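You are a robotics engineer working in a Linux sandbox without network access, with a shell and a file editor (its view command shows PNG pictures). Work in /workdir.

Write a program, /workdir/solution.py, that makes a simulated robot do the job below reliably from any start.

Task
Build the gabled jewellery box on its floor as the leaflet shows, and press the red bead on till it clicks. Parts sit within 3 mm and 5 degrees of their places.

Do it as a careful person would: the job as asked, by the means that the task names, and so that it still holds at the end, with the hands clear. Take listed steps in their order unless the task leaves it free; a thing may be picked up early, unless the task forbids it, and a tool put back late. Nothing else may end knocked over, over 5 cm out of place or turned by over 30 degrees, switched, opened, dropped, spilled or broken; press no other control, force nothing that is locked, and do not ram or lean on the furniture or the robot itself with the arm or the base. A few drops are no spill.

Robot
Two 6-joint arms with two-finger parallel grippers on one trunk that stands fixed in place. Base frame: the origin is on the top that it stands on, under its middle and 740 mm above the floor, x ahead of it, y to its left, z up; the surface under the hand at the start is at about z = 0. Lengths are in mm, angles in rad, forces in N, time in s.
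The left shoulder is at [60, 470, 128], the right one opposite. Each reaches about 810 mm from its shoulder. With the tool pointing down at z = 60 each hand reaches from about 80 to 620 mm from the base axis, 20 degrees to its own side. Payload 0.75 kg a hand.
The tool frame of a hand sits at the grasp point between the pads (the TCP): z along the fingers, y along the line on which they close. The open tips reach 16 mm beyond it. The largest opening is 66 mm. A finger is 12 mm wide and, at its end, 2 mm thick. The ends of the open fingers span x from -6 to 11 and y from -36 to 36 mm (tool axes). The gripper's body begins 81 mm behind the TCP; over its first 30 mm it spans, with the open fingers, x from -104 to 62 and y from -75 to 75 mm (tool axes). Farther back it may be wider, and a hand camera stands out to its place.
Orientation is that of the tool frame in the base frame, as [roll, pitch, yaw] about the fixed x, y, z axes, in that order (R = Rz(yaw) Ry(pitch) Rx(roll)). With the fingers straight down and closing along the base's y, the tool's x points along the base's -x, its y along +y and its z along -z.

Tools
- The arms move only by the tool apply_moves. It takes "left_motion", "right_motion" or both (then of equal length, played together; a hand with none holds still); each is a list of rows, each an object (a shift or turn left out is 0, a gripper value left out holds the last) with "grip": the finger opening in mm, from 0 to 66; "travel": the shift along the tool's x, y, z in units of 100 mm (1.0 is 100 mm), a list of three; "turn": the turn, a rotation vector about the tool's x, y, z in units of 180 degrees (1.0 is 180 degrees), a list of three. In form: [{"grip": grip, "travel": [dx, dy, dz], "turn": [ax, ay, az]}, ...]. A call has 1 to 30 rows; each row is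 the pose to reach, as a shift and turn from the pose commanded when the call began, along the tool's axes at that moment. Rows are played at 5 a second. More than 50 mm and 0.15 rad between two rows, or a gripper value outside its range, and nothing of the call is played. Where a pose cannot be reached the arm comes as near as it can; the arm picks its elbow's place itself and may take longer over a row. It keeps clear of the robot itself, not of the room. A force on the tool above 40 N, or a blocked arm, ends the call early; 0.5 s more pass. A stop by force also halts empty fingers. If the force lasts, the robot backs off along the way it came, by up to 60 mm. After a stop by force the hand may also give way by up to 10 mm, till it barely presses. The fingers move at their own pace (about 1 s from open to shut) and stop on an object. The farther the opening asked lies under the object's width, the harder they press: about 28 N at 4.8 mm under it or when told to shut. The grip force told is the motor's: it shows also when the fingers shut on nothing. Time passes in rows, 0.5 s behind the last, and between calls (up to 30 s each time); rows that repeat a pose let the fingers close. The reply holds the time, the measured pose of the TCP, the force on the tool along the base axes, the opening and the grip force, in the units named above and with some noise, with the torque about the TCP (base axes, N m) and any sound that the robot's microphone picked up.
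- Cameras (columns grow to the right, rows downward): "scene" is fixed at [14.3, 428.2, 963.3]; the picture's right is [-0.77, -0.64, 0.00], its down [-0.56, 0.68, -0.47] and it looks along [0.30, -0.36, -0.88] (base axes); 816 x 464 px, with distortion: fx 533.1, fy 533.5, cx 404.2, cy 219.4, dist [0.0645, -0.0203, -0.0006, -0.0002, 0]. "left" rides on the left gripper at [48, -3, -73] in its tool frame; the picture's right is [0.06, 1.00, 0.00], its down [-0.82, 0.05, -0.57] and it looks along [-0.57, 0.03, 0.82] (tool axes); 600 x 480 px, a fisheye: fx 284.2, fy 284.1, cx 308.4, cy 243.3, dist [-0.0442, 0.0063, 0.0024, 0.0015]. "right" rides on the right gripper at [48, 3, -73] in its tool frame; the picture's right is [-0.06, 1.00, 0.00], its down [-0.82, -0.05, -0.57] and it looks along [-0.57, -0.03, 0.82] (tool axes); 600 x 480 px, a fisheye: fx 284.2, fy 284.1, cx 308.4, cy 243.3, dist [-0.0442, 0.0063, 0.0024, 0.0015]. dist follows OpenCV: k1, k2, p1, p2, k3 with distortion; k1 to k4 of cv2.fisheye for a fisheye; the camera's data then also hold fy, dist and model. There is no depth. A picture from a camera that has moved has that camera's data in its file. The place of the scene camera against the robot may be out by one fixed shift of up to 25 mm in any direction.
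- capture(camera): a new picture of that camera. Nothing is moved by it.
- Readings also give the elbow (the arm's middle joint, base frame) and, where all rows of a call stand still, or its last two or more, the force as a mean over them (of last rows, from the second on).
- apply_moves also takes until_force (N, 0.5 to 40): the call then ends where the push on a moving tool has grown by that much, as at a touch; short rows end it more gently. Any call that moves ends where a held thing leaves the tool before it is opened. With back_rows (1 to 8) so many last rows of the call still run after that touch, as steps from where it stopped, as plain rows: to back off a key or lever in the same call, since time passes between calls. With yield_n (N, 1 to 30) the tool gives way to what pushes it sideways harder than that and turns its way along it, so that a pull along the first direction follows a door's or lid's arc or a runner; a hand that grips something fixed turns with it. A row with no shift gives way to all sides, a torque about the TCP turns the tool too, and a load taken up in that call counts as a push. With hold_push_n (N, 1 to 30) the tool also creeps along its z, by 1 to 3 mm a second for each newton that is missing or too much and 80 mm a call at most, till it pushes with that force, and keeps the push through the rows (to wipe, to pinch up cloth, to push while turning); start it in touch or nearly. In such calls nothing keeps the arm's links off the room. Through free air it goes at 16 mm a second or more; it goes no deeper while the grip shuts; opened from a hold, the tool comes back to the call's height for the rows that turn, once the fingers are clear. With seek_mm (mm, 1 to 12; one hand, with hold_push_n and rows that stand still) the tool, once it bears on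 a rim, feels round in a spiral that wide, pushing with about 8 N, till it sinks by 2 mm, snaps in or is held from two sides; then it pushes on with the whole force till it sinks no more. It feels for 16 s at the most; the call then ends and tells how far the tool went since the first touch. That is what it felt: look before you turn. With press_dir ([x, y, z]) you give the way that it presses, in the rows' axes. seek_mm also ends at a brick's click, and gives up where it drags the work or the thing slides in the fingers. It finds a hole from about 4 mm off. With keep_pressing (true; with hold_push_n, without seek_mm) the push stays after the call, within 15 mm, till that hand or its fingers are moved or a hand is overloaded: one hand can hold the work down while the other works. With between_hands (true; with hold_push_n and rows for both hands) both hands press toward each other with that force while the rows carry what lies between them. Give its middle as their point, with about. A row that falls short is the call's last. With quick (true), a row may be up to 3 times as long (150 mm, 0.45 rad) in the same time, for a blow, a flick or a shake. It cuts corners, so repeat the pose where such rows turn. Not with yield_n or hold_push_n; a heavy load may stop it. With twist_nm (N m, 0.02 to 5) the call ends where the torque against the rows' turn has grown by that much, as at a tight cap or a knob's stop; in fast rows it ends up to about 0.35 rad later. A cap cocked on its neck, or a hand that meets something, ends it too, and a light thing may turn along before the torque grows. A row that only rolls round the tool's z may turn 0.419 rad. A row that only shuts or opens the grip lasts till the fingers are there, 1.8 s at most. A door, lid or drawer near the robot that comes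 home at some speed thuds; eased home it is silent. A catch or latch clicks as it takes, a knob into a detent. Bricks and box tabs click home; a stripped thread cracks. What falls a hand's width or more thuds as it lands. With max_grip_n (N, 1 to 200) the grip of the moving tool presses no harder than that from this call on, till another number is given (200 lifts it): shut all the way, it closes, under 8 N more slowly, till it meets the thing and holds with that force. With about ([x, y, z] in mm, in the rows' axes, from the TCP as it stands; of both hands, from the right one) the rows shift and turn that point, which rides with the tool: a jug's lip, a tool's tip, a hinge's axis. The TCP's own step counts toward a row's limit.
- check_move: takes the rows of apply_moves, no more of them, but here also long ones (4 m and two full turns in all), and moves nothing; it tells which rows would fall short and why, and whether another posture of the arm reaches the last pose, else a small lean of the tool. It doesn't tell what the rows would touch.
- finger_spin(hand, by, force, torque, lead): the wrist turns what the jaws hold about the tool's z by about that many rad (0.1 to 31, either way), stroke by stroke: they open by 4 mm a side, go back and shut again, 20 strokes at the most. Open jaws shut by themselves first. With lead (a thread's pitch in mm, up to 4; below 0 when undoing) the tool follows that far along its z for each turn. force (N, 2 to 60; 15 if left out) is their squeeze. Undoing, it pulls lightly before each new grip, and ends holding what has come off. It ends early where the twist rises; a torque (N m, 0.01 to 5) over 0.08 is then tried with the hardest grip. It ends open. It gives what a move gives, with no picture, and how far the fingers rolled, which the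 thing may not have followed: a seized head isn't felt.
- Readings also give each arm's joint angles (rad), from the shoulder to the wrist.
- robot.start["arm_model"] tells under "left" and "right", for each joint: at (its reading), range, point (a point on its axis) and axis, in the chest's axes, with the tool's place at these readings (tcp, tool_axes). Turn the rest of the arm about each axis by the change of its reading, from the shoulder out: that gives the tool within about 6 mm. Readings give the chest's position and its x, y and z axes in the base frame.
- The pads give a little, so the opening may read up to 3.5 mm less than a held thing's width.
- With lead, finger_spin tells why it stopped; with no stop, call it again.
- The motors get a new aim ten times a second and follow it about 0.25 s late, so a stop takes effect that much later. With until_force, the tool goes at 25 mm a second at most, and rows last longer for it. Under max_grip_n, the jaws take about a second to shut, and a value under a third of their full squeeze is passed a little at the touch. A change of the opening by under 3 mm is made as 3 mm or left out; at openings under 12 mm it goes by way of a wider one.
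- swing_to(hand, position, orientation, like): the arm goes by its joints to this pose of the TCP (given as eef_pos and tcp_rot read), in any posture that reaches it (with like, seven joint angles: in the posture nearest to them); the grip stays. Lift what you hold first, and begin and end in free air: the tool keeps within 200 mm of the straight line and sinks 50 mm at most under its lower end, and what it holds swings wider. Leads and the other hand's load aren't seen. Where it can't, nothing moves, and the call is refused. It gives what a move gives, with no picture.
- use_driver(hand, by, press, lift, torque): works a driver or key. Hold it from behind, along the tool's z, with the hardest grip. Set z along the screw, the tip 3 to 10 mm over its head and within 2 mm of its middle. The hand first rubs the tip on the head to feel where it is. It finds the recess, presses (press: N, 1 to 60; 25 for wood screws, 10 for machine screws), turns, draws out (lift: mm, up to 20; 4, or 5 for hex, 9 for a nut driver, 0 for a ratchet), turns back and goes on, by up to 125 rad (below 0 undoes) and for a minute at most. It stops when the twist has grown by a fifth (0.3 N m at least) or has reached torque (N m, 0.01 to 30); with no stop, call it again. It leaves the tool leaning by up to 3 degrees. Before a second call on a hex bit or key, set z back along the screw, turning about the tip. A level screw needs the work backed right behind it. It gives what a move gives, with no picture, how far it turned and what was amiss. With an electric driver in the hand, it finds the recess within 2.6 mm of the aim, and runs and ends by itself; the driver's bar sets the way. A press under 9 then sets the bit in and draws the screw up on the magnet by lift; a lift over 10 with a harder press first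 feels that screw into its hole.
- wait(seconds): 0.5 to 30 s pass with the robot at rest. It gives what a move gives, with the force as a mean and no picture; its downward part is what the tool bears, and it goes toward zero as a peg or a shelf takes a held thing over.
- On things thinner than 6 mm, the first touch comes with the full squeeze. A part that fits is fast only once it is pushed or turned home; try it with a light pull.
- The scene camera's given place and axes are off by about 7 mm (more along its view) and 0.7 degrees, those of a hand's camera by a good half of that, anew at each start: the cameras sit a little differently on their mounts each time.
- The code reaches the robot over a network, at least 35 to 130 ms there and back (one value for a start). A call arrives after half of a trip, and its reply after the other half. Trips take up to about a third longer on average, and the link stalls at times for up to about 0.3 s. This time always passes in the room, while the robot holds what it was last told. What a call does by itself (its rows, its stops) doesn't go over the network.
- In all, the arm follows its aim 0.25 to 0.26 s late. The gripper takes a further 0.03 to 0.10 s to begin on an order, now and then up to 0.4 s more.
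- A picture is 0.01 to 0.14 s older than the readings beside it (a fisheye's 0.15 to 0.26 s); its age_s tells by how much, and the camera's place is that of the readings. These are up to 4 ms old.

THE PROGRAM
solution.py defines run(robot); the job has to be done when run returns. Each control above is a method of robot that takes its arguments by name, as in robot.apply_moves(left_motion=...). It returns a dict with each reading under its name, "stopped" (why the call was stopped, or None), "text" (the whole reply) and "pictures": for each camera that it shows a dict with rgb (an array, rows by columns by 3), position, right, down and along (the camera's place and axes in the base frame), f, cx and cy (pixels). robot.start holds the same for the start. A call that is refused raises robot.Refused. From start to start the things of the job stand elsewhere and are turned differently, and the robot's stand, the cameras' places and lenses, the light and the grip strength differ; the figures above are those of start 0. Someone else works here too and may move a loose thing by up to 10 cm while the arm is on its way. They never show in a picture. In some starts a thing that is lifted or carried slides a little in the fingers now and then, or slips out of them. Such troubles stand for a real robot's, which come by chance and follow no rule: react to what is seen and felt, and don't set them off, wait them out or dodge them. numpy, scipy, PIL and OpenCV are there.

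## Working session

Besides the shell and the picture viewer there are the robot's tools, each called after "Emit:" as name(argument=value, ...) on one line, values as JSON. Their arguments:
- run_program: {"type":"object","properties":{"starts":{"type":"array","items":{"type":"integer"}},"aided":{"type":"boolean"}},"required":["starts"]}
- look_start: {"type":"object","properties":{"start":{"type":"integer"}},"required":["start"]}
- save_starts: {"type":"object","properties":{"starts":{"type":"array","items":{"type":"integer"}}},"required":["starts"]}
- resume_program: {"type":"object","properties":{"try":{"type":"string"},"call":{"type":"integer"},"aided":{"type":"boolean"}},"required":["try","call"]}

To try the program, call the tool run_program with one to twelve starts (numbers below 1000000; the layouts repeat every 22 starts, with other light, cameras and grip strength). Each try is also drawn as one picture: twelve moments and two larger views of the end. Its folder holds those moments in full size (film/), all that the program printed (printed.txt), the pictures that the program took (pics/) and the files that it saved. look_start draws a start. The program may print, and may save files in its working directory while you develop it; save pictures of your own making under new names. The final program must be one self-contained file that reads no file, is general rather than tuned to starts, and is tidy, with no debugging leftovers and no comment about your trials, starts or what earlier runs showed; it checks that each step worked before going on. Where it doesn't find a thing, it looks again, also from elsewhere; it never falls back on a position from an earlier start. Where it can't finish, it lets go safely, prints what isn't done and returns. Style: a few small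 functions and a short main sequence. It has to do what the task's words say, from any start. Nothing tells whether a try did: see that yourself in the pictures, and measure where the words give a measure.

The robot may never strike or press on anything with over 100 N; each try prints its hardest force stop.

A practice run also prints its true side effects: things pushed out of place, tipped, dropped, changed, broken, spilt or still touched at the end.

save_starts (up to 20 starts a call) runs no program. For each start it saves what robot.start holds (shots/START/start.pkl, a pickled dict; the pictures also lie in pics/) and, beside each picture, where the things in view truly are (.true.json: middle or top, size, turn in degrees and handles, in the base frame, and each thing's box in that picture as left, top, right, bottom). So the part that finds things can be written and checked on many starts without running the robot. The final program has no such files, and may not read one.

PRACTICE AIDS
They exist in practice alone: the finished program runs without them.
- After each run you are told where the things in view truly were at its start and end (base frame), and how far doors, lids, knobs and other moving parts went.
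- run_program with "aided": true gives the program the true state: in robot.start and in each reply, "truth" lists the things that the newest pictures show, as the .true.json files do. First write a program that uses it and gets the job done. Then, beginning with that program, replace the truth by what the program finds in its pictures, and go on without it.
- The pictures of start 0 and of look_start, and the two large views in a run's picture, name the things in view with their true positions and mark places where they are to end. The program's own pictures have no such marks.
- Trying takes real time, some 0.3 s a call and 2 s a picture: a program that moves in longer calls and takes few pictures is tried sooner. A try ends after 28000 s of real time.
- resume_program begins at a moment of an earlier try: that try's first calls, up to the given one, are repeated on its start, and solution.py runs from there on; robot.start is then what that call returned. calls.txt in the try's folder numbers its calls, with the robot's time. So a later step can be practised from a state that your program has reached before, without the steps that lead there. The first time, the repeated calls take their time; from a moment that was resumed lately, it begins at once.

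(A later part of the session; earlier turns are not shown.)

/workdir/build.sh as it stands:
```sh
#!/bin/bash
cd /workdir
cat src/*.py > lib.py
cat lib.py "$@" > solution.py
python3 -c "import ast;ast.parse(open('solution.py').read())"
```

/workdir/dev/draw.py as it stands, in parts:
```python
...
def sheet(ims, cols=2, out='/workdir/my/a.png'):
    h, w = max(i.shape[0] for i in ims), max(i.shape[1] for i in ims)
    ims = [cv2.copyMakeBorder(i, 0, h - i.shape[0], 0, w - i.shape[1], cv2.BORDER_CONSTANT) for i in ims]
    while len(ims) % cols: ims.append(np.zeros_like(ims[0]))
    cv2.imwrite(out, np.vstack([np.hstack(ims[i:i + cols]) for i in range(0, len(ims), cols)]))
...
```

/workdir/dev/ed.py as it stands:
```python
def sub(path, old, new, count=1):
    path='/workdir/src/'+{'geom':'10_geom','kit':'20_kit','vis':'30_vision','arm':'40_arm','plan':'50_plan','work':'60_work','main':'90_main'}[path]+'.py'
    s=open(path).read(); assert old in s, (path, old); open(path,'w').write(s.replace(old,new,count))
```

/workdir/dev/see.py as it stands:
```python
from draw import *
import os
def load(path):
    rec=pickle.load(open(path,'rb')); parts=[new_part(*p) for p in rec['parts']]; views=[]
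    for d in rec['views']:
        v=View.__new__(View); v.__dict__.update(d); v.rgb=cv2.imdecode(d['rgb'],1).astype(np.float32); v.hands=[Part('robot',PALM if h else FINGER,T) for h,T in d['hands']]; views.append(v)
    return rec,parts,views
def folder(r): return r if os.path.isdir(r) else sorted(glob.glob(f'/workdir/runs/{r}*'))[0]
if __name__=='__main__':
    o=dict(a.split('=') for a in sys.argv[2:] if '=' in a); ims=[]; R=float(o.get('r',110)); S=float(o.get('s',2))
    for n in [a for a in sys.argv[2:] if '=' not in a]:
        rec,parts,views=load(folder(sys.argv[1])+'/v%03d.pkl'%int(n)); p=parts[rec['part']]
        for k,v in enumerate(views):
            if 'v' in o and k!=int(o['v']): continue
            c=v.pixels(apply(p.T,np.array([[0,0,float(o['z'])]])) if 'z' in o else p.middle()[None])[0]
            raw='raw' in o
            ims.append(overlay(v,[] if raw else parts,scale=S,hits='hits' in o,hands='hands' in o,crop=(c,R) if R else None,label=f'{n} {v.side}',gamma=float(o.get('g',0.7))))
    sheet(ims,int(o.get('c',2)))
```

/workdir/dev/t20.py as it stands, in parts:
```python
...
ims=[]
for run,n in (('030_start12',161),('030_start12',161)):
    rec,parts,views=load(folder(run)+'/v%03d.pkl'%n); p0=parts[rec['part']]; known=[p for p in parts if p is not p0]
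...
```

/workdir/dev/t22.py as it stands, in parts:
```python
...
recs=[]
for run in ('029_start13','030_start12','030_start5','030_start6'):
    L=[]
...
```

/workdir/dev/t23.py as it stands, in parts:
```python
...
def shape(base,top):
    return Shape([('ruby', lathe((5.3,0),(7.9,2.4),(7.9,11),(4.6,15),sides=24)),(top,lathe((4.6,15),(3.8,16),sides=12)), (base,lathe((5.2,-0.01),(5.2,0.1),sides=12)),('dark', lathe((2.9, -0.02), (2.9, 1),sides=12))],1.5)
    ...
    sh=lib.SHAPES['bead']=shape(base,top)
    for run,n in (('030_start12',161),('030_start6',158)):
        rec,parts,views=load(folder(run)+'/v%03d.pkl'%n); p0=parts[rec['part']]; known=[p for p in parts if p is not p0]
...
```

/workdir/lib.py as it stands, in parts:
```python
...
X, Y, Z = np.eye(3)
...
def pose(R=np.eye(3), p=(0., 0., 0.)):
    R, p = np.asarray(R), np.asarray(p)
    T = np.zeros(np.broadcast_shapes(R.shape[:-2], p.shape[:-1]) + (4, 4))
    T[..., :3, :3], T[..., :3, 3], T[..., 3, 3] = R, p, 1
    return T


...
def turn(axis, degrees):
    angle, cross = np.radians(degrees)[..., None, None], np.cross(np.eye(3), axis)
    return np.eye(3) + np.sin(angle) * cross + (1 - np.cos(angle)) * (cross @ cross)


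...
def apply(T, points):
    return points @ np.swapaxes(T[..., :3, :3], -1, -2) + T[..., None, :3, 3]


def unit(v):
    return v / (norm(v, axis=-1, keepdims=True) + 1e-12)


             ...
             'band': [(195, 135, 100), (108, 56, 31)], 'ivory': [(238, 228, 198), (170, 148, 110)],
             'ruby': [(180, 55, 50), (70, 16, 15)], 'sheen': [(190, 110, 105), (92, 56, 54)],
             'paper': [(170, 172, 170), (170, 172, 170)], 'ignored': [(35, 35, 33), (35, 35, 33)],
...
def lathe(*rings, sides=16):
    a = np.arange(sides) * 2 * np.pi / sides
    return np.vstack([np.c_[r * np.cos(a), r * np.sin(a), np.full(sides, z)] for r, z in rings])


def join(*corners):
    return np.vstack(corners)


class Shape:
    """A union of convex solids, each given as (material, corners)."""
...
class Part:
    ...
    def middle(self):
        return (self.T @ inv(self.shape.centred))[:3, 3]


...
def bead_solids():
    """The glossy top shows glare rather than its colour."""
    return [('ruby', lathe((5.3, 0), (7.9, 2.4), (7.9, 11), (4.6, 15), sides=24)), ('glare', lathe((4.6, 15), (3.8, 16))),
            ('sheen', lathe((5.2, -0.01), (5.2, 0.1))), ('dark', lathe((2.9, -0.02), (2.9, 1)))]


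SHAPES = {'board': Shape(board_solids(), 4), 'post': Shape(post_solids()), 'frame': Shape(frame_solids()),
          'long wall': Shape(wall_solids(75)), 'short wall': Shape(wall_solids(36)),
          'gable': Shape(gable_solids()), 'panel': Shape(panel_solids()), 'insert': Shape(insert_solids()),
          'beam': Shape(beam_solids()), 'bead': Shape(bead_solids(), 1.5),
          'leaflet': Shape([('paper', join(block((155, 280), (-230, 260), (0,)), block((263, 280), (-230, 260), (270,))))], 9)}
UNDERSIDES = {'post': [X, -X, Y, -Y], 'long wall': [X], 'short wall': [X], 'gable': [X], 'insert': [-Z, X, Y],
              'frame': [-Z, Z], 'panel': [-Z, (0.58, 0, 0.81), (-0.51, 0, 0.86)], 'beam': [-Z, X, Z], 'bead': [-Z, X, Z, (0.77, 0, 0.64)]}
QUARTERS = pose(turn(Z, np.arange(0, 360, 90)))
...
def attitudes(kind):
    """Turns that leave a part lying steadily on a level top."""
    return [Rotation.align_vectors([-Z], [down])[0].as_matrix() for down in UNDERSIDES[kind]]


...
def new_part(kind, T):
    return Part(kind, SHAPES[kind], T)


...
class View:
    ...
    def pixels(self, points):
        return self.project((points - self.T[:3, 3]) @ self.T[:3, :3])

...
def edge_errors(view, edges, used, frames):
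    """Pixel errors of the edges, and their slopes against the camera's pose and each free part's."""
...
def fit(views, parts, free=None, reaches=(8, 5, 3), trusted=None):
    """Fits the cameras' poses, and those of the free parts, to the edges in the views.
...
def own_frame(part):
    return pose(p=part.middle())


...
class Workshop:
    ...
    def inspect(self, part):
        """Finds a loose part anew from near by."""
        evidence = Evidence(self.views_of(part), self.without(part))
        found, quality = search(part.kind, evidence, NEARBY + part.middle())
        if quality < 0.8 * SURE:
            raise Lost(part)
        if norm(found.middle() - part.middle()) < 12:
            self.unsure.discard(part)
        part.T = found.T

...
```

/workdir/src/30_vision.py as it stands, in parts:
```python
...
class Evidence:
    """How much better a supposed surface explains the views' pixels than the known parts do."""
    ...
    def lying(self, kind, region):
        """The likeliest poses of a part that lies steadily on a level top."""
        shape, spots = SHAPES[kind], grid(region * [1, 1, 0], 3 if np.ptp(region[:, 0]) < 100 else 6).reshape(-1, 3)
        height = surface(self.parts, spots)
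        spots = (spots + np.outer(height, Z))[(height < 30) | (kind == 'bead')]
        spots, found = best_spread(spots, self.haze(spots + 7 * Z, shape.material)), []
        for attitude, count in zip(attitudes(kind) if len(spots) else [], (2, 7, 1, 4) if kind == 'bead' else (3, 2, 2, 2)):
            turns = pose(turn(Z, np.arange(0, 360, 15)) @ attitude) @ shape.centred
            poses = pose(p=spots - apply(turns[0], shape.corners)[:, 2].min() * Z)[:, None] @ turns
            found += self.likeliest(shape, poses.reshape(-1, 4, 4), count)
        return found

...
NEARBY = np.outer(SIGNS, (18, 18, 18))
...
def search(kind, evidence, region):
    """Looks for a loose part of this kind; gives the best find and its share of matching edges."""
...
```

View /workdir/my/a.png

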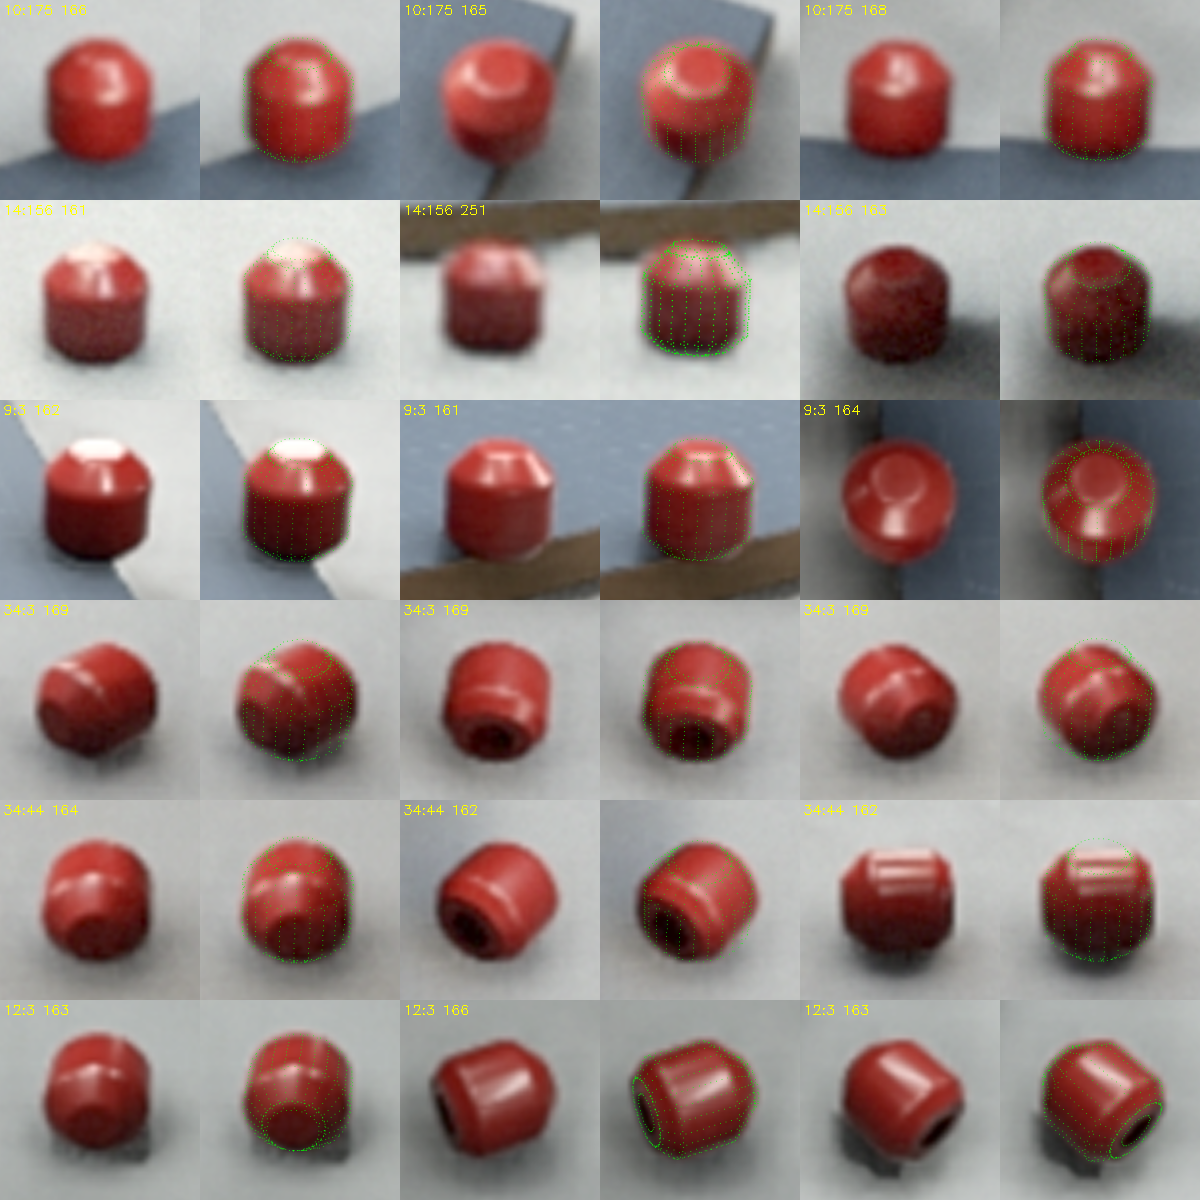

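```bash
cd /workdir/dev && export OMP_NUM_THREADS=1 && cat > t31.py <<'E'
from see import *
import time
UP=[('038_start10',175),('038_start11',159),('038_start14',156),('038_start14',213),('038_start17',172),('039_start0',3),('039_start5',3),('039_start13',3),('040_start9',3),('040_start12',8),('030_start5',159),('030_start6',158)]
SIDE=[('030_start12',161),('039_start12',3),('039_start12',93),('040_start12',3),('040_start12',5),('040_start34',3),('040_start34',40),('040_start34',42),('040_start34',44),('040_start34',78)]
def trial(views,known,T,ev,camspread):
    part=new_part('bead',T)
    for v in views: v.T=v.T0; v.expected=v.T0; v.spread=np.repeat(camspread,3)
    q,=fit(views,[part],{part:(own_frame(part),np.array((3,3,1,0.002,0.002,0.15)))},(4,3)) if 0 else fit(views,known+[part],{part:(own_frame(part),np.array((3,3,1,0.002,0.002,0.15)))},(4,3),trusted=[part])
    E=[];W=[]
    for v in views:
        if len(v.edges['owner']):
            e,_=edge_errors(v,v.edges,[part],{}); E.append(e); W.append(v.edges['weight'])
    e,w=np.concatenate(E),np.concatenate(W)
    return part,q,e,w
if __name__=='__main__':
  out={}
  for lab,L in (('up',UP),('side',SIDE)):
    for run,n in L:
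        t=time.time()
        rec,parts,views=load(folder(run)+'/v%03d.pkl'%n); p0=parts[rec['part']]; known=[p for p in parts if p is not p0]
        for v in views: v.T0=v.T
        ev=None; res=[]
        for a,att in enumerate(attitudes('bead')):
            for az in (range(0,360,20) if a in (1,3) else [0]):
                T=pose(turn(Z,az)@att,p0.middle())@SHAPES['bead'].centred
                part,q,e,w=trial(views,known,T,ev,(0.4,0.001))
                res.append((a,az,q,e,w,part.T,[v.T for v in views]))
        out[run,n]=(lab,res)
        f=lambda r:(np.exp(-0.5*(r[3]/0.4)**2)*(r[4]>0.25)).mean()
        print(lab,run,n,' '.join('%d:%.2f@%d'%(a,*max((f(r),r[1]) for r in res if r[0]==a)) for a in range(4)),'%.0fs'%(time.time()-t),flush=True)
  pickle.dump(out,open('/workdir/my/t31.pkl','wb'))
E
timeout 560 python3 t31.py
```

```text
up 038_start10 175 0:0.55@0 1:0.48@320 2:0.37@0 3:0.31@260 1s
up 038_start11 159 0:0.57@0 1:0.50@260 2:0.26@0 3:0.28@300 1s
up 038_start14 156 0:0.32@0 1:0.40@60 2:0.19@0 3:0.22@340 1s
up 038_start14 213 0:0.38@0 1:0.34@220 2:0.21@0 3:0.20@220 1s
up 038_start17 172 0:0.40@0 1:0.34@40 2:0.12@0 3:0.24@0 1s
up 039_start0 3 0:0.49@0 1:0.37@340 2:0.19@0 3:0.27@40 1s
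up 039_start5 3 0:0.40@0 1:0.38@300 2:0.26@0 3:0.27@340 1s
up 039_start13 3 0:0.51@0 1:0.50@160 2:0.21@0 3:0.23@160 1s
up 040_start9 3 0:0.49@0 1:0.46@160 2:0.31@0 3:0.24@120 1s
up 040_start12 8 0:0.47@0 1:0.35@180 2:0.25@0 3:0.27@80 1s
up 030_start5 159 0:0.53@0 1:0.39@300 2:0.16@0 3:0.32@260 1s
up 030_start6 158 0:0.49@0 1:0.34@140 2:0.15@0 3:0.23@40 1s
side 030_start12 161 0:0.27@0 1:0.49@0 2:0.12@0 3:0.39@100 1s
side 039_start12 3 0:0.33@0 1:0.69@0 2:0.18@0 3:0.32@340 1s
side 039_start12 93 0:0.22@0 1:0.45@40 2:0.15@0 3:0.32@140 1s
side 040_start12 3 0:0.18@0 1:0.51@0 2:0.11@0 3:0.31@100 1s
side 040_start12 5 0:0.24@0 1:0.53@0 2:0.16@0 3:0.32@200 1s
side 040_start34 3 0:0.41@0 1:0.42@0 2:0.19@0 3:0.32@280 1s
side 040_start34 40 0:0.38@0 1:0.49@0 2:0.18@0 3:0.30@140 1s
side 040_start34 42 0:0.36@0 1:0.57@0 2:0.17@0 3:0.33@80 1s
side 040_start34 44 0:0.37@0 1:0.47@0 2:0.15@0 3:0.28@0 1s
side 040_start34 78 0:0.47@0 1:0.38@300 2:0.12@0 3:0.25@300 1s
```

```bash
cd /workdir/dev && export OMP_NUM_THREADS=1 && cat > t32.py <<'E'
from see import *
from t31 import UP,SIDE
import time
from scipy.ndimage import map_coordinates
ANG=np.arange(72)*np.pi/36; WAYS=np.c_[np.cos(ANG),np.sin(ANG)]
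def outline(view,centre):
    c=view.pixels(centre[None])[0]; d=norm(view.T[:3,3]-centre); s=view.focus[0]/d
    r=np.arange(4,14,0.1)*s
    where=(c+WAYS[:,None]*r[:,None]).astype(np.float32)
    rgb=cv2.remap(view.rgb,where,None,cv2.INTER_LINEAR)
    g=gaussian_filter(rgb[...,1],(0,2))
    slope=np.gradient(g,axis=1)
    red=(rgb[...,0]+10)/(rgb[...,1]+10)
    # last sample that is red
    last=len(r)-1-np.argmax(red[:,::-1]>1.45,axis=1)
    place=r[last]
    for _ in range(4):
        w=np.maximum(slope,0)**2*np.exp(-0.3*(r-place[:,None])**2)+1e-9
        place=w@r/w.sum(1)
    return c,place,s
def model(view,T,c):
    P=view.pixels(apply(T,SHAPES['bead'].corners))-c
    H=ConvexHull(P).equations
    with np.errstate(divide='ignore'):
        t=-H[:,2]/(WAYS@H[:,:2].T)
    return np.where(t>0,t,np.inf).min(1)
def resid(e):
    A=np.c_[WAYS,np.ones(72)]; w=np.ones(72)
    for _ in range(6):
        x=np.linalg.lstsq(A*w[:,None],e*w,rcond=None)[0]; r=e-A@x; w=1/np.sqrt(1+(r/0.3)**2)
    return r,x
if __name__=='__main__':
  import matplotlib; matplotlib.use('Agg')
E
python3 -c "import matplotlib" ; cat >> t32.py <<'E'
E
sed -i '/import matplotlib/d' t32.py; cat >> t32.py <<'E'
  for lab,L in (('up',UP),('side',SIDE)):
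    for run,n in L:
        rec,parts,views=load(folder(run)+'/v%03d.pkl'%n); p0=parts[rec['part']]
        O=[outline(v,p0.middle()) for v in views]; res=[]
        for a,att in enumerate(attitudes('bead')):
            for az in (range(0,360,10) if a in (1,3) else [0]):
                T=pose(turn(Z,az)@att,p0.middle())@SHAPES['bead'].centred
                R=[resid(o[1]-model(v,T,o[0])) for v,o in zip(views,O)]
                r=np.concatenate([x[0] for x in R])
                res.append((a,az,np.exp(-0.5*(r/0.25)**2).mean(),[x[1][2] for x in R]))
        print(lab,run,n,' '.join('%d:%.2f@%d'%(a,*max((r[2],r[1]) for r in res if r[0]==a)) for a in range(4)),np.round(max(res,key=lambda r:r[2])[3],1),flush=True)
E
timeout 560 python3 t32.py
```

```text
up 038_start10 175 0:0.45@0 1:0.34@280 2:0.36@0 3:0.34@50 [-0.2 -0.4 -0.1]
up 038_start11 159 0:0.52@0 1:0.34@0 2:0.36@0 3:0.34@30 [ 0.2 -0.1  0.1]
up 038_start14 156 0:0.47@0 1:0.34@0 2:0.30@0 3:0.40@190 [ 0.1 -0.5  0. ]
up 038_start14 213 0:0.20@0 1:0.23@340 2:0.17@0 3:0.19@180 [0.3 4.6 2.1]
up 038_start17 172 0:0.49@0 1:0.39@190 2:0.39@0 3:0.34@0 [-0.1 -0.2  0. ]
up 039_start0 3 0:0.46@0 1:0.32@40 2:0.48@0 3:0.35@40 [ 2.5 -0.6 -0.7]
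up 039_start5 3 0:0.41@0 1:0.32@110 2:0.32@0 3:0.33@110 [ 1.1 -0.2  0.1]
up 039_start13 3 0:0.55@0 1:0.34@200 2:0.36@0 3:0.36@200 [-0.1  0.1 -0.1]
up 040_start9 3 0:0.41@0 1:0.32@140 2:0.31@0 3:0.32@110 [-0.4 -0.4 -0.4]
up 040_start12 8 0:0.53@0 1:0.36@150 2:0.35@0 3:0.36@340 [ 0.1 -0.1  0. ]
up 030_start5 159 0:0.47@0 1:0.32@280 2:0.34@0 3:0.36@240 [ 0.  -0.3  0.2]
up 030_start6 158 0:0.49@0 1:0.41@240 2:0.43@0 3:0.42@70 [ 0.1 -0.1 -0.2]
side 030_start12 161 0:0.25@0 1:0.51@10 2:0.29@0 3:0.42@290 [-0. -0. -0.]
side 039_start12 3 0:0.31@0 1:0.53@10 2:0.37@0 3:0.41@350 [-0.1 -0.1 -0.2]
side 039_start12 93 0:0.24@0 1:0.44@240 2:0.25@0 3:0.36@340 [-0.   0.4 -0. ]
side 040_start12 3 0:0.27@0 1:0.50@0 2:0.30@0 3:0.42@270 [-0.1  0.3 -0.1]
side 040_start12 5 0:0.19@0 1:0.47@10 2:0.27@0 3:0.38@350 [0.2 0.  0. ]
side 040_start34 3 0:0.36@0 1:0.60@190 2:0.33@0 3:0.42@140 [-0.1 -0.  -0.2]
side 040_start34 40 0:0.36@0 1:0.59@0 2:0.33@0 3:0.45@10 [-0.1 -0.   0. ]
side 040_start34 42 0:0.37@0 1:0.63@0 2:0.34@0 3:0.40@160 [-0.1 -0.  -0.1]
side 040_start34 44 0:0.37@0 1:0.48@0 2:0.43@0 3:0.36@30 [ 0.  -0.  -0.6]
side 040_start34 78 0:0.18@0 1:0.24@100 2:0.13@0 3:0.20@70 [4.5 0.8 1.6]Traceback (most recent call last):
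  File "<string>", line 1, in <module>
    import matplotlib
ModuleNotFoundError: No module named 'matplotlib'
```

```bash
cd /workdir/dev && export OMP_NUM_THREADS=1 && cat > t33.py <<'E'
from t32 import *
from scipy.optimize import minimize
def outline2(view,centre):
    c=view.pixels(centre[None])[0]; d=norm(view.T[:3,3]-centre); s=view.focus[0]/d
    r=np.arange(2,15,0.1)*s/s
    for k in range(3):
        where=(c+WAYS[:,None]*r[:,None]*s).astype(np.float32)
        rgb=cv2.remap(view.rgb,where,None,cv2.INTER_LINEAR)
        g=gaussian_filter(rgb[...,1],(0,2))
        slope=np.gradient(g,axis=1)
        red=(rgb[...,0]+10)/(rgb[...,1]+10)
        last=len(r)-1-np.argmax(red[:,::-1]>1.6,axis=1)
        place=r[last]
        for _ in range(4):
            w=np.maximum(slope,0)**2*np.exp(-0.8*(r-place[:,None])**2)+1e-9
            place=w@r/w.sum(1)
        if k<2: c=c+resid(place)[1][:2]*s
    return c,place*s,s
def model2(view,T,corners):
    P=view.pixels(apply(T,corners)); P=P-view.pixels(apply(T,8*Z[None]))
    H=ConvexHull(P).equations
    with np.errstate(divide='ignore'):
        t=-H[:,2]/(WAYS@H[:,:2].T)
    return np.where(t>0,t,np.inf).min(1)
def prof(x): return lathe((x[0],0),(x[1],x[2]),(x[1],x[3]),(x[4],x[5]),(x[6],16),sides=24)
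D=[]
for lab,L in (('up',UP),('side',SIDE)):
    for run,n in L:
        rec,parts,views=load(folder(run)+'/v%03d.pkl'%n); p0=parts[rec['part']]
        D.append((lab,run,n,views,p0.middle(),[outline2(v,p0.middle()) for v in views]))
def hyp(d,a,az): return pose(turn(Z,az)@attitudes('bead')[a],d[4])@SHAPES['bead'].centred
def errs(d,T,corners): return np.concatenate([resid(o[1]-model2(v,T,corners))[0] for v,o in zip(d[3],d[5])])
def table(corners,show=True):
    best=[]
    for d in D:
        res=[(np.exp(-0.5*(errs(d,hyp(d,a,az),corners)/0.25)**2).mean(),a,az) for a in range(4) for az in (range(0,360,10) if a in (1,3) else [0])]
        if show: print(*d[:3],' '.join('%d:%.2f@%d'%(a,*max((r[0],r[2]) for r in res if r[1]==a)) for a in range(4)),flush=True)
        best.append(hyp(d,*max(r for r in res if r[1]==(d[0]=='side'))[1:]))
    return best
x=np.array([5.3,7.9,2.4,11,4.6,15,3.8])
for it in range(2):
    best=table(prof(x),False)
    x=least_squares(lambda x:np.concatenate([errs(d,T,prof(x)) for d,T in zip(D,best)]),x,loss='cauchy',f_scale=0.3,diff_step=0.01).x; print(x.round(2))
table(prof(x))
E
timeout 560 python3 t33.py
```

```text
[ 5.78  7.99  2.63 12.08  4.85 15.64  4.41]
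[ 6.07  8.14  2.58 11.32  7.74 12.68  4.6 ]
up 038_start10 175 0:0.65@0 1:0.35@50 2:0.52@0 3:0.35@270
up 038_start11 159 0:0.61@0 1:0.34@260 2:0.48@0 3:0.32@200
up 038_start14 156 0:0.60@0 1:0.38@190 2:0.58@0 3:0.36@200
up 038_start14 213 0:0.24@0 1:0.18@310 2:0.21@0 3:0.18@150
up 038_start17 172 0:0.63@0 1:0.44@0 2:0.63@0 3:0.44@350
up 039_start0 3 0:0.47@0 1:0.36@40 2:0.48@0 3:0.36@40
up 039_start5 3 0:0.62@0 1:0.32@110 2:0.44@0 3:0.32@350
up 039_start13 3 0:0.70@0 1:0.39@210 2:0.62@0 3:0.34@210
up 040_start9 3 0:0.41@0 1:0.37@70 2:0.43@0 3:0.41@70
up 040_start12 8 0:0.66@0 1:0.36@80 2:0.61@0 3:0.37@340
up 030_start5 159 0:0.71@0 1:0.38@30 2:0.49@0 3:0.38@250
up 030_start6 158 0:0.69@0 1:0.42@140 2:0.62@0 3:0.40@60
side 030_start12 161 0:0.23@0 1:0.64@10 2:0.26@0 3:0.44@270
side 039_start12 3 0:0.36@0 1:0.67@10 2:0.42@0 3:0.40@0
side 039_start12 93 0:0.28@0 1:0.59@230 2:0.26@0 3:0.39@320
side 040_start12 3 0:0.23@0 1:0.67@10 2:0.28@0 3:0.43@270
side 040_start12 5 0:0.26@0 1:0.56@10 2:0.25@0 3:0.34@130
side 040_start34 3 0:0.39@0 1:0.76@10 2:0.44@0 3:0.39@310
side 040_start34 40 0:0.35@0 1:0.65@0 2:0.34@0 3:0.43@160
side 040_start34 42 0:0.38@0 1:0.74@0 2:0.36@0 3:0.41@330
side 040_start34 44 0:0.37@0 1:0.67@0 2:0.42@0 3:0.37@20
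side 040_start34 78 0:0.25@0 1:0.23@270 2:0.22@0 3:0.16@100
```

```bash
cd /workdir/dev && export OMP_NUM_THREADS=1 && cat > t34.py <<'E'
from see import *
from t31 import UP,SIDE
import time, lib
SHAPES['bead']=Shape([('ruby', lathe((6, 0), (8, 2.4), (8, 12), (4.3, 15.9), sides=24)), ('glare', lathe((4.3, 15.9), (4.2, 16)))],1.5)
UNDERSIDES['bead'][3]=(0.72,0,0.69)
def trial(views,known,T,camspread):
    part=new_part('bead',T)
    for v in views: v.T=v.T0; v.expected=v.T0; v.spread=np.repeat(camspread,3)
    q,=fit(views,known+[part],{part:(own_frame(part),np.array((3,3,1,0.002,0.002,0.1)))},(5,3),trusted=[part])
    E=[];W=[]
    for v in views:
        if len(v.edges['owner']):
            e,_=edge_errors(v,v.edges,[part],{}); E.append(e); W.append(v.edges['weight'])
    e,w=np.concatenate(E),np.concatenate(W)
    C=[]
    for v in views:
        facing=-part.T[:3,2]@unit(v.T[:3,3]-part.T[:3,3])
        red=cv2.remap(v.rgb[...,0],v.pixels(apply(part.T,lathe((1,0),(4.6,0),sides=8))).astype(np.float32)[None],None,cv2.INTER_LINEAR)[0]
        C.append((facing,np.log((np.sort(red[8:])[1]+5)/(red[:8].mean()+5))))
    return part,q,e,w,C
out={}
for lab,L in (('up',UP),('side',SIDE)):
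    for run,n in L:
        rec,parts,views=load(folder(run)+'/v%03d.pkl'%n); p0=parts[rec['part']]; known=[p for p in parts if p is not p0]
        for v in views: v.T0=v.T
        res=[]
        for a,att in enumerate(attitudes('bead')):
            for az in (range(0,360,20) if a in (1,3) else [0]):
                T=pose(turn(Z,az)@att,p0.middle())@SHAPES['bead'].centred
                part,q,e,w,C=trial(views,known,T,(2,0.001))
                res.append((a,az,q,e,w,C))
        out[run,n]=(lab,res)
        f=lambda r:(np.exp(-0.5*(r[3]/0.4)**2)*(r[4]>0.25)).mean()
        def show(a):
            r=max((r for r in res if r[0]==a),key=f); return '%d:%.2f@%3d(%4.1f %4.1f)'%(a,f(r),r[1],*max(r[5]))
        print(lab,run,n,' '.join(show(a) for a in range(4)),flush=True)
pickle.dump(out,open('/workdir/my/t34.pkl','wb'))
E
timeout 560 python3 t34.py
```

```text
up 038_start10 175 0:0.44@  0(-0.4 -0.6) 1:0.52@280( 0.1 -0.2) 2:0.38@  0( 0.8 -0.3) 3:0.38@260( 0.8 -0.2)
up 038_start11 159 0:0.55@  0(-0.2 -0.4) 1:0.52@280(-0.0 -0.6) 2:0.54@  0( 0.8 -0.5) 3:0.35@  0( 0.5 -0.1)
up 038_start14 156 0:0.38@  0(-0.3  0.2) 1:0.38@ 60(-0.2 -0.2) 2:0.32@  0( 0.7 -0.5) 3:0.32@240( 1.0 -0.7)
up 038_start14 213 0:0.43@  0(-0.3 -0.2) 1:0.36@240(-0.2 -0.3) 2:0.36@  0( 0.7 -0.2) 3:0.27@220( 0.3 -0.1)
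up 038_start17 172 0:0.34@  0(-0.5 -0.3) 1:0.38@320( 0.4 -0.1) 2:0.30@  0( 0.8 -0.3) 3:0.29@340( 1.0 -0.8)
up 039_start0 3 0:0.38@  0(-0.4  0.1) 1:0.40@  0( 0.3 -0.1) 2:0.36@  0( 0.9 -0.3) 3:0.36@ 40( 1.0 -0.8)
up 039_start5 3 0:0.50@  0(-0.3 -0.8) 1:0.42@120( 0.9 -0.6) 2:0.43@  0( 0.8 -0.5) 3:0.38@340( 1.0 -1.0)
up 039_start13 3 0:0.50@  0(-0.3 -0.7) 1:0.50@160( 0.5 -0.5) 2:0.41@  0( 0.7 -0.6) 3:0.34@ 80( 0.2 -0.2)
up 040_start9 3 0:0.43@  0(-0.4 -0.3) 1:0.42@160( 0.0 -0.5) 2:0.41@  0( 0.9 -0.4) 3:0.34@ 60( 0.9 -0.4)
up 040_start12 8 0:0.55@  0(-0.5 -0.9) 1:0.45@ 80( 0.8 -0.5) 2:0.59@  0( 0.7 -0.3) 3:0.36@320( 0.9 -1.2)
up 030_start5 159 0:0.60@  0(-0.5 -0.8) 1:0.45@260( 0.5 -0.5) 2:0.56@  0( 0.8 -0.6) 3:0.38@ 20( 1.0 -1.0)
up 030_start6 158 0:0.52@  0(-0.6 -0.5) 1:0.46@140( 0.1 -0.5) 2:0.49@  0( 0.9 -0.3) 3:0.37@320( 1.0 -1.4)
side 030_start12 161 0:0.21@  0(-0.6 -0.5) 1:0.48@180( 0.6 -0.5) 2:0.21@  0( 0.6 -0.2) 3:0.36@240( 1.0 -0.7)
side 039_start12 3 0:0.32@  0(-0.6 -0.3) 1:0.48@180( 0.8 -0.4) 2:0.30@  0( 0.8 -0.6) 3:0.37@340( 0.9 -0.9)
side 039_start12 93 0:0.23@  0(-0.5  0.1) 1:0.46@ 60(-0.1 -0.3) 2:0.22@  0( 0.6 -0.2) 3:0.32@140( 1.0 -0.6)
side 040_start12 3 0:0.20@  0(-0.6 -1.2) 1:0.47@  0( 0.7  1.5) 2:0.23@  0( 0.6 -0.2) 3:0.42@260( 0.9 -0.7)
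side 040_start12 5 0:0.25@  0(-0.4 -0.1) 1:0.52@200( 0.6 -0.7) 2:0.27@  0( 0.7 -0.2) 3:0.35@260( 0.9 -0.8)
side 040_start34 3 0:0.35@  0(-0.5  0.2) 1:0.50@ 20( 0.7  0.5) 2:0.37@  0( 0.7 -0.2) 3:0.38@300( 0.6 -0.5)
side 040_start34 40 0:0.29@  0(-0.5  0.0) 1:0.40@140( 0.8 -0.6) 2:0.28@  0( 0.8 -0.5) 3:0.32@ 60( 0.9 -0.3)
side 040_start34 42 0:0.28@  0(-0.5  0.4) 1:0.50@  0( 0.5  1.2) 2:0.34@  0( 0.7 -0.4) 3:0.37@100( 1.0 -0.3)
side 040_start34 44 0:0.30@  0(-0.6 -0.3) 1:0.44@  0( 0.6  1.1) 2:0.30@  0( 0.7 -0.4) 3:0.33@100( 0.6 -0.3)
side 040_start34 78 0:0.54@  0(-0.5  0.2) 1:0.46@ 60( 0.6 -0.8) 2:0.46@  0( 0.7  2.7) 3:0.31@280( 1.0 -1.3)
```

```bash
cd /workdir/dev && export OMP_NUM_THREADS=1 && cp -r ../src ../old/src_c && cat > e1.py <<'E'
from ed import sub
sub('kit', '''    return [('ruby', lathe((5.3, 0), (7.9, 2.4), (7.9, 11), (4.6, 15), sides=24)), ('glare', lathe((4.6, 15), (3.8, 16))),
            ('sheen', lathe((5.2, -0.01), (5.2, 0.1))), ('dark', lathe((2.9, -0.02), (2.9, 1)))]''',
'''    return [('ruby', lathe((6, 0), (8, 2.4), (8, 12), (4.9, 15.4), sides=24)), ('glare', lathe((4.9, 15.4), (4.4, 16)))]''')
sub('geom', """ 'sheen': [(190, 110, 105), (92, 56, 54)],""", "")
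sub('kit', """'bead': [-Z, X, Z, (0.77, 0, 0.64)]}""", """'bead': [-Z]}""")
sub('vis', """for attitude, count in zip(attitudes(kind) if len(spots) else [], (2, 7, 1, 4) if kind == 'bead' else (3, 2, 2, 2)):""",
 """for attitude, count in zip(attitudes(kind) if len(spots) else [], (3, 2, 2, 2)):""")
open('/workdir/src/30_vision.py','a').write('''

# ---------------------------------------------------------------- how the bead lies

SPOKES = lathe((1, 0), sides=72)[:, :2]
BEAD_TURNS = [np.eye(3), turn(Y, 180), *(turn(Z, azimuth) @ turn(Y, tilt) for tilt in (90, 138) for azimuth in range(0, 360, 10))]


def sample(view, pixels):
    return cv2.remap(view.rgb, pixels.astype(np.float32), None, cv2.INTER_LINEAR)


def off_centre(radii):
    """The shift that best explains the radii along the spokes, and what it and a common radius leave of them."""
    terms, weight = np.c_[SPOKES, np.ones(len(SPOKES))], np.ones(len(SPOKES))
    for _ in range(6):
        x = np.linalg.lstsq(terms * weight[:, None], radii * weight, rcond=None)[0]
        weight = 1 / np.hypot(0.3, radii - terms @ x)
    return x[:2], radii - terms @ x


def bead_outline(view, middle):
    """The bead's centre in a view, and the radii along the spokes at which its lack of green ends."""
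    centre, steps = view.pixels(middle), np.arange(6, 12.5, 0.1) * view.focus[0] / norm(view.T[:3, 3] - middle)
    radii = np.zeros(len(SPOKES))
    for _ in range(4):
        centre = centre + off_centre(radii)[0]
        green = gaussian_filter(sample(view, centre + SPOKES[:, None] * steps[:, None])[..., 1], (0, 2))
        rise = np.maximum(np.gradient(green, axis=1), 0) ** 2
        weight = rise * np.exp(-0.3 * (steps - steps[rise.argmax(1), None]) ** 2) + 1e-9
        radii = weight @ steps / weight.sum(1)
    return centre, radii


def bead_match(view, centre, radii, bead):
    """Grows as an outline has a bead's shape, and as the bore, if it faces the view, looks darker than its rim."""
    middle = view.pixels(bead.middle())
    sides = ConvexHull(view.pixels(apply(bead.T, bead.shape.corners)) - middle).equations
    shift, rest = off_centre(radii - 1 / (SPOKES @ sides[:, :2].T / -sides[:, 2]).max(1))
    rings = view.pixels(apply(bead.T, lathe((1, 0), (4.6, 0), sides=8))) - middle + centre + shift
    bore, rim = sample(view, rings.reshape(2, 8, 2))[..., 0] + 5
    facing = bead.T[:3, 2] @ unit(bead.T[:3, 3] - view.T[:3, 3]) > 0.35
    return np.exp(-8 * rest ** 2).mean() + 0.4 * facing * np.clip(np.log(np.sort(rim)[1] / bore.mean()), -0.6, 0.6)


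def bead_as_it_lies(views, middle):
    """Upright or overturned, the bead looks nearly alike; close views tell which way it lies."""
    outlines = [(view, *bead_outline(view, middle)) for view in views]
    beads = [new_part('bead', pose(R, middle) @ SHAPES['bead'].centred) for R in BEAD_TURNS]
    return max(beads, key=lambda bead: sum(bead_match(*outline, bead) for outline in outlines))
''')
sub('work', """        if norm(found.middle() - part.middle()) < 12:
            self.unsure.discard(part)
        part.T = found.T""", """        if norm(found.middle() - part.middle()) < 12:
            self.unsure.discard(part)
        part.T = bead_as_it_lies(evidence.views, found.middle()).T if part.kind == 'bead' else found.T""")
E
python3 e1.py; cd ..; ./build.sh; cd dev; cat > t35.py <<'E'
from see import *
from t31 import UP,SIDE
import time
ims=[]
for lab,L in (('up',UP),('side',SIDE)):
    for run,n in L:
        t=time.time()
        rec,parts,views=load(folder(run)+'/v%03d.pkl'%n); p0=parts[rec['part']]; known=[p for p in parts if p is not p0]
        ev=Evidence(views,known); p,q=search('bead',ev,NEARBY+p0.middle()+np.random.uniform(-4,4,3))
        middle=p.middle(); t1=time.time()
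        outlines = [(view, *bead_outline(view, middle)) for view in views]
        beads = [new_part('bead', pose(R, middle) @ SHAPES['bead'].centred) for R in BEAD_TURNS]
        S=np.array([sum(bead_match(*o,b) for o in outlines) for b in beads])/len(views)
        k=S[2:38].argmax()
        print(lab,run,n,'q%.2f'%q,(middle-p0.middle()).round(1),'z%.1f'%middle[2],'up %.2f down %.2f side %.2f@%d (opp %.2f) cone %.2f'%(S[0],S[1],S[2+k],10*k,S[2:38][np.arange(k+15,k+22)%36].max(),S[38:].max()),'%.1f %.1f'%(t1-t,time.time()-t1),flush=True)
E
timeout 560 python3 t35.py
```

```text
up 038_start10 175 q0.72 [ 0.2  0.3 -0.1] z20.1 up 0.64 down 0.39 side 0.28@10 (opp 0.28) cone 0.29 1.8 0.1
up 038_start11 159 q0.78 [ 0.1  0.1 -0.2] z20.3 up 0.62 down 0.39 side 0.32@350 (opp 0.31) cone 0.32 3.7 0.1
up 038_start14 156 q0.65 [ 0.5  0.3 -0.4] z8.6 up 0.56 down 0.43 side 0.36@190 (opp 0.36) cone 0.39 2.6 0.1
up 038_start14 213 q0.74 [ 0.3 -0.3  0. ] z179.2 up 0.36 down 0.25 side 0.24@150 (opp 0.19) cone 0.24 5.7 0.1
up 038_start17 172 q0.68 [ 0.2  0.1 -0.8] z8.6 up 0.63 down 0.38 side 0.41@340 (opp 0.34) cone 0.29 2.3 0.1
up 039_start0 3 q0.68 [-0.   0.  -0.8] z20.5 up 0.53 down 0.44 side 0.35@20 (opp 0.34) cone 0.28 2.9 0.1
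up 039_start5 3 q0.68 [-0.1 -0.  -0.5] z20.2 up 0.57 down 0.39 side 0.39@290 (opp 0.29) cone 0.29 3.3 0.1
up 039_start13 3 q0.78 [ 0.  -0.2 -0.1] z8.8 up 0.65 down 0.41 side 0.38@140 (opp 0.28) cone 0.32 2.4 0.1
up 040_start9 3 q0.78 [ 0.1 -0.3 -0. ] z20.2 up 0.38 down 0.35 side 0.41@70 (opp 0.32) cone 0.29 2.9 0.1
up 040_start12 8 q0.81 [ 0.1  0.  -0.4] z20.2 up 0.56 down 0.36 side 0.36@250 (opp 0.26) cone 0.23 3.3 0.1
up 030_start5 159 q0.84 [ 0.   0.1 -1.7] z19.8 up 0.66 down 0.35 side 0.36@210 (opp 0.32) cone 0.31 2.5 0.1
up 030_start6 158 q0.85 [-0.  -0.1 -1.8] z20.0 up 0.66 down 0.52 side 0.39@140 (opp 0.32) cone 0.34 4.0 0.1
side 030_start12 161 q0.37 [-0.9  0.8 -0.3] z8.4 up 0.25 down 0.14 side 0.53@10 (opp 0.34) cone 0.21 2.3 0.1
side 039_start12 3 q0.51 [-0.9 -0.   1.2] z9.2 up 0.26 down 0.21 side 0.49@10 (opp 0.36) cone 0.23 2.7 0.1
side 039_start12 93 q0.39 [-1.4 -0.2 -0.2] z7.9 up 0.28 down 0.21 side 0.41@220 (opp 0.27) cone 0.24 2.2 0.1
side 040_start12 3 q0.31 [-1.1  0.5  0.7] z9.1 up 0.28 down 0.22 side 0.58@10 (opp 0.35) cone 0.31 2.6 0.1
side 040_start12 5 q0.45 [-0.7 -0.2  0.9] z9.3 up 0.29 down 0.15 side 0.51@10 (opp 0.26) cone 0.21 2.7 0.1
side 040_start34 3 q0.50 [ 0.1  0.4 -0.2] z8.9 up 0.41 down 0.34 side 0.81@10 (opp 0.53) cone 0.37 2.6 0.1
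side 040_start34 40 q0.50 [-0.8  0.   1.2] z9.2 up 0.35 down 0.25 side 0.76@0 (opp 0.48) cone 0.33 2.6 0.1
side 040_start34 42 q0.55 [-1.   0.3  1. ] z9.1 up 0.36 down 0.27 side 0.79@0 (opp 0.53) cone 0.31 3.1 0.1
side 040_start34 44 q0.49 [-0.2  0.2  0.1] z9.3 up 0.42 down 0.28 side 0.71@0 (opp 0.56) cone 0.30 2.6 0.1
side 040_start34 78 q0.60 [-0.2  0.  -0.5] z10.2 up 0.35 down 0.55 side 0.33@10 (opp 0.15) cone 0.20 2.9 0.1
```

```bash
cd /workdir/dev && export OMP_NUM_THREADS=1 && cat > t36.py <<'E'
from see import *
ims=[]
for a in sys.argv[1:]:
    run,n=a.split(':'); rec,parts,views=load(folder(run)+'/v%03d.pkl'%int(n)); p0=parts[rec['part']]; middle=p0.middle()
    b=bead_as_it_lies(views,middle); up=new_part('bead',pose(p=middle)@SHAPES['bead'].centred)
    for v in views:
        c,r=bead_outline(v,middle); R=22; S=9
        M=np.array([[S,0,R*S-c[0]*S],[0,S,R*S-c[1]*S]]); im=cv2.warpAffine(v.rgb,M,(2*R*S,2*R*S),flags=cv2.INTER_CUBIC).clip(0,255).astype(np.uint8)
        for p in SPOKES*r[:,None]: cv2.circle(im,tuple(((p+R)*S).round().astype(int)),2,(0,255,0),-1)
        for bead,col in ((up,(0,0,255)),):
            sides=ConvexHull(v.pixels(apply(bead.T,bead.shape.corners))-v.pixels(middle)).equations; m=1/(SPOKES@sides[:,:2].T/-sides[:,2]).max(1)
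            sh,rest=off_centre(r-m)
            for p in SPOKES*(r-rest)[:,None]: cv2.circle(im,tuple(((p+R)*S).round().astype(int)),1,col,-1)
        cv2.putText(im,'%s up %.2f best %.2f'%(a[9:],bead_match(v,c,r,up),bead_match(v,c,r,b)),(3,14),0,0.5,(255,255,0),1); ims.append(im)
sheet(ims,3)
E
python3 t36.py 040_start9:3 038_start14:213 039_start12:93
```

```text
(no output)
```

View /workdir/my/a.png

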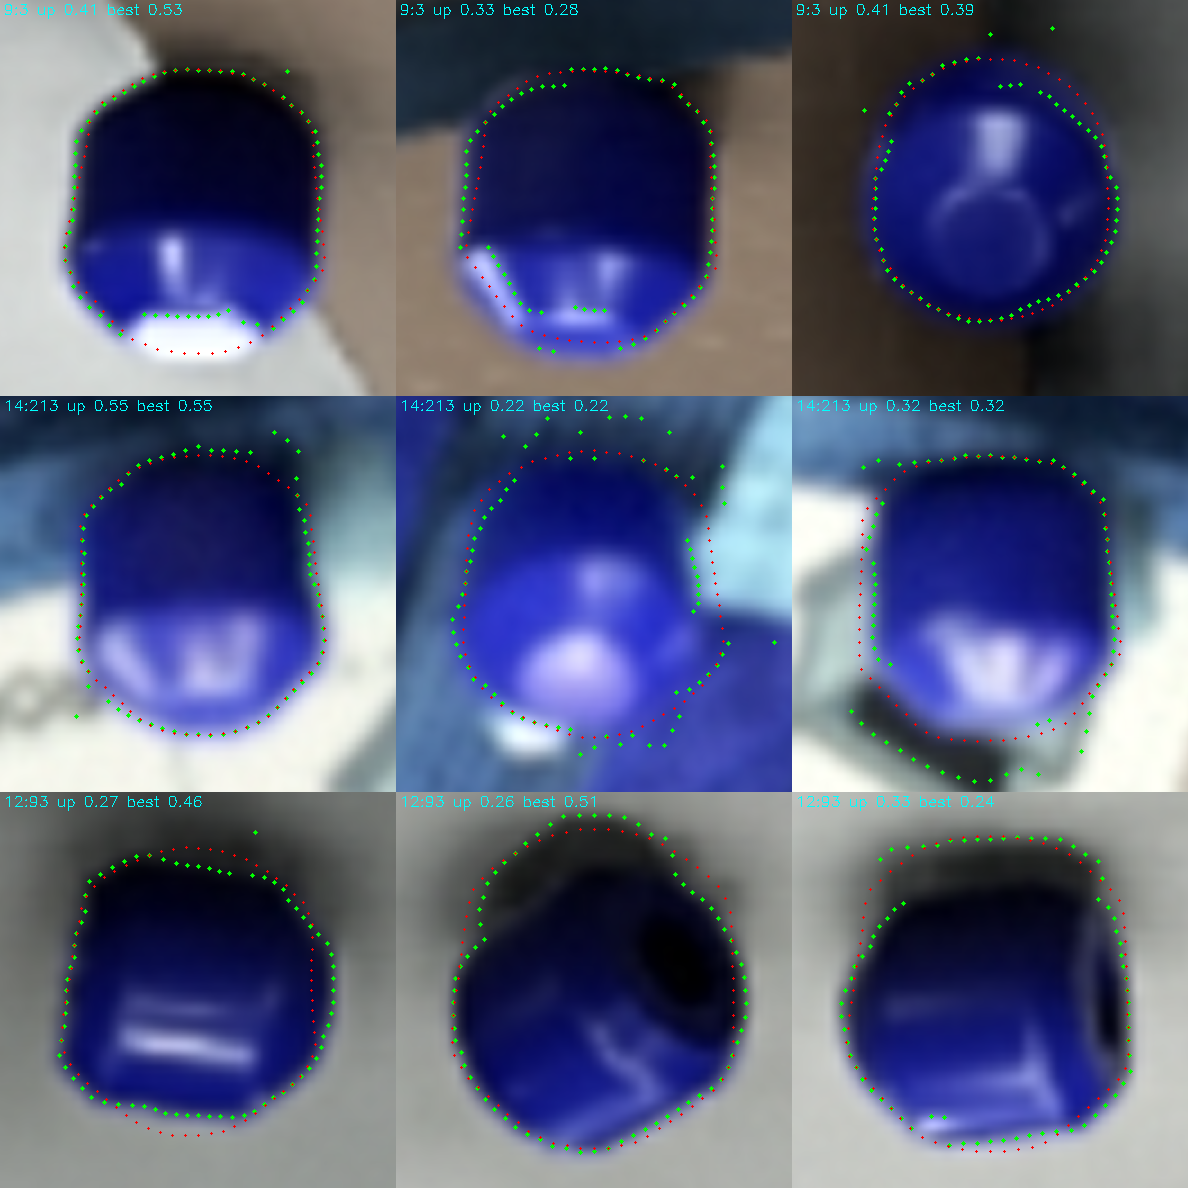

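```bash
cd /workdir/dev && export OMP_NUM_THREADS=1 && cat > t37.py <<'E'
from see import *
from t31 import UP,SIDE
import lib
def mk(mode):
  def bo(view, middle):
    centre, steps = view.pixels(middle), np.arange(6, 12.5, 0.1) * view.focus[0] / norm(view.T[:3, 3] - middle)
    radii = np.zeros(len(SPOKES))
    for _ in range(4):
        centre = centre + off_centre(radii)[0]
        red,green,_ = gaussian_filter(sample(view, centre + SPOKES[:, None] * steps[:, None]), (0, 2,0)).transpose(2,0,1)
        rise = np.maximum(np.gradient(green, axis=1), 0) ** 2
        if mode==0: pick=rise
        elif mode in (1,4): pick=np.maximum(-np.gradient(red-green,axis=1),0)**2
        elif mode in (2,5): pick=np.maximum(-np.gradient(np.minimum((red+5)/(green+5),1.8),axis=1),0)**2
        elif mode in (3,6): pick=np.maximum(-np.gradient((green+5)/(red+5)*-1,axis=1),0)**2
        if mode>3: rise=pick
        radii=steps[pick.argmax(1)]
        for _ in range(3):
            weight = rise * np.exp(-0.3 * (steps - radii[:, None]) ** 2) + 1e-12
            radii = weight @ steps / weight.sum(1)
    return centre, radii
  return bo
D=[]
for lab,L in (('up',UP),('side',SIDE)):
    for run,n in L:
        rec,parts,views=load(folder(run)+'/v%03d.pkl'%n); D.append((0 if lab=='up' else 1 if n==78 else 2,views,parts[rec['part']].middle()))
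for mode in range(7):
    out=[]
    for lab,views,middle in D:
        outlines = [(view, *mk(mode)(view, middle)) for view in views]
        beads = [new_part('bead', pose(R, middle) @ SHAPES['bead'].centred) for R in BEAD_TURNS]
        S=np.array([sum(bead_match(*o,b) for o in outlines) for b in beads])/len(views)
        out.append(S[0]-S[1:].max())
    print(mode,(np.array(out)*100).round().astype(int).tolist(),flush=True)
E
python3 t37.py
```

```text
0 [26, 24, 14, 10, 22, 11, 15, 24, -3, 21, 29, 14, -36, -22, -11, -30, -20, -41, -40, -44, -30, -20]
1 [27, 24, 26, 13, 25, 11, 24, 25, 5, 19, 31, 15, -50, -32, -38, -49, -41, -45, -41, -44, -40, -31]
2 [26, 24, 14, 11, 19, 12, 19, 25, 3, 19, 32, 16, -52, -32, -40, -51, -44, -45, -39, -43, -38, -16]
3 [26, 25, 24, 12, 20, 11, 19, 24, 6, 19, 32, 16, -53, -30, -39, -51, -44, -44, -39, -43, -38, -13]
4 [31, 28, 25, 17, 21, 8, 27, 24, 18, 25, 27, 12, -44, -24, -41, -49, -38, -38, -29, -29, -25, -21]
5 [17, 29, 12, 6, 21, 6, 21, 27, 4, 37, 27, 25, -48, -17, -32, -53, -40, -44, -30, -36, -26, -8]
6 [14, 22, 13, 12, 21, 4, 18, 26, 13, 31, 27, 23, -46, -17, -26, -47, -36, -42, -36, -40, -26, -16]
```

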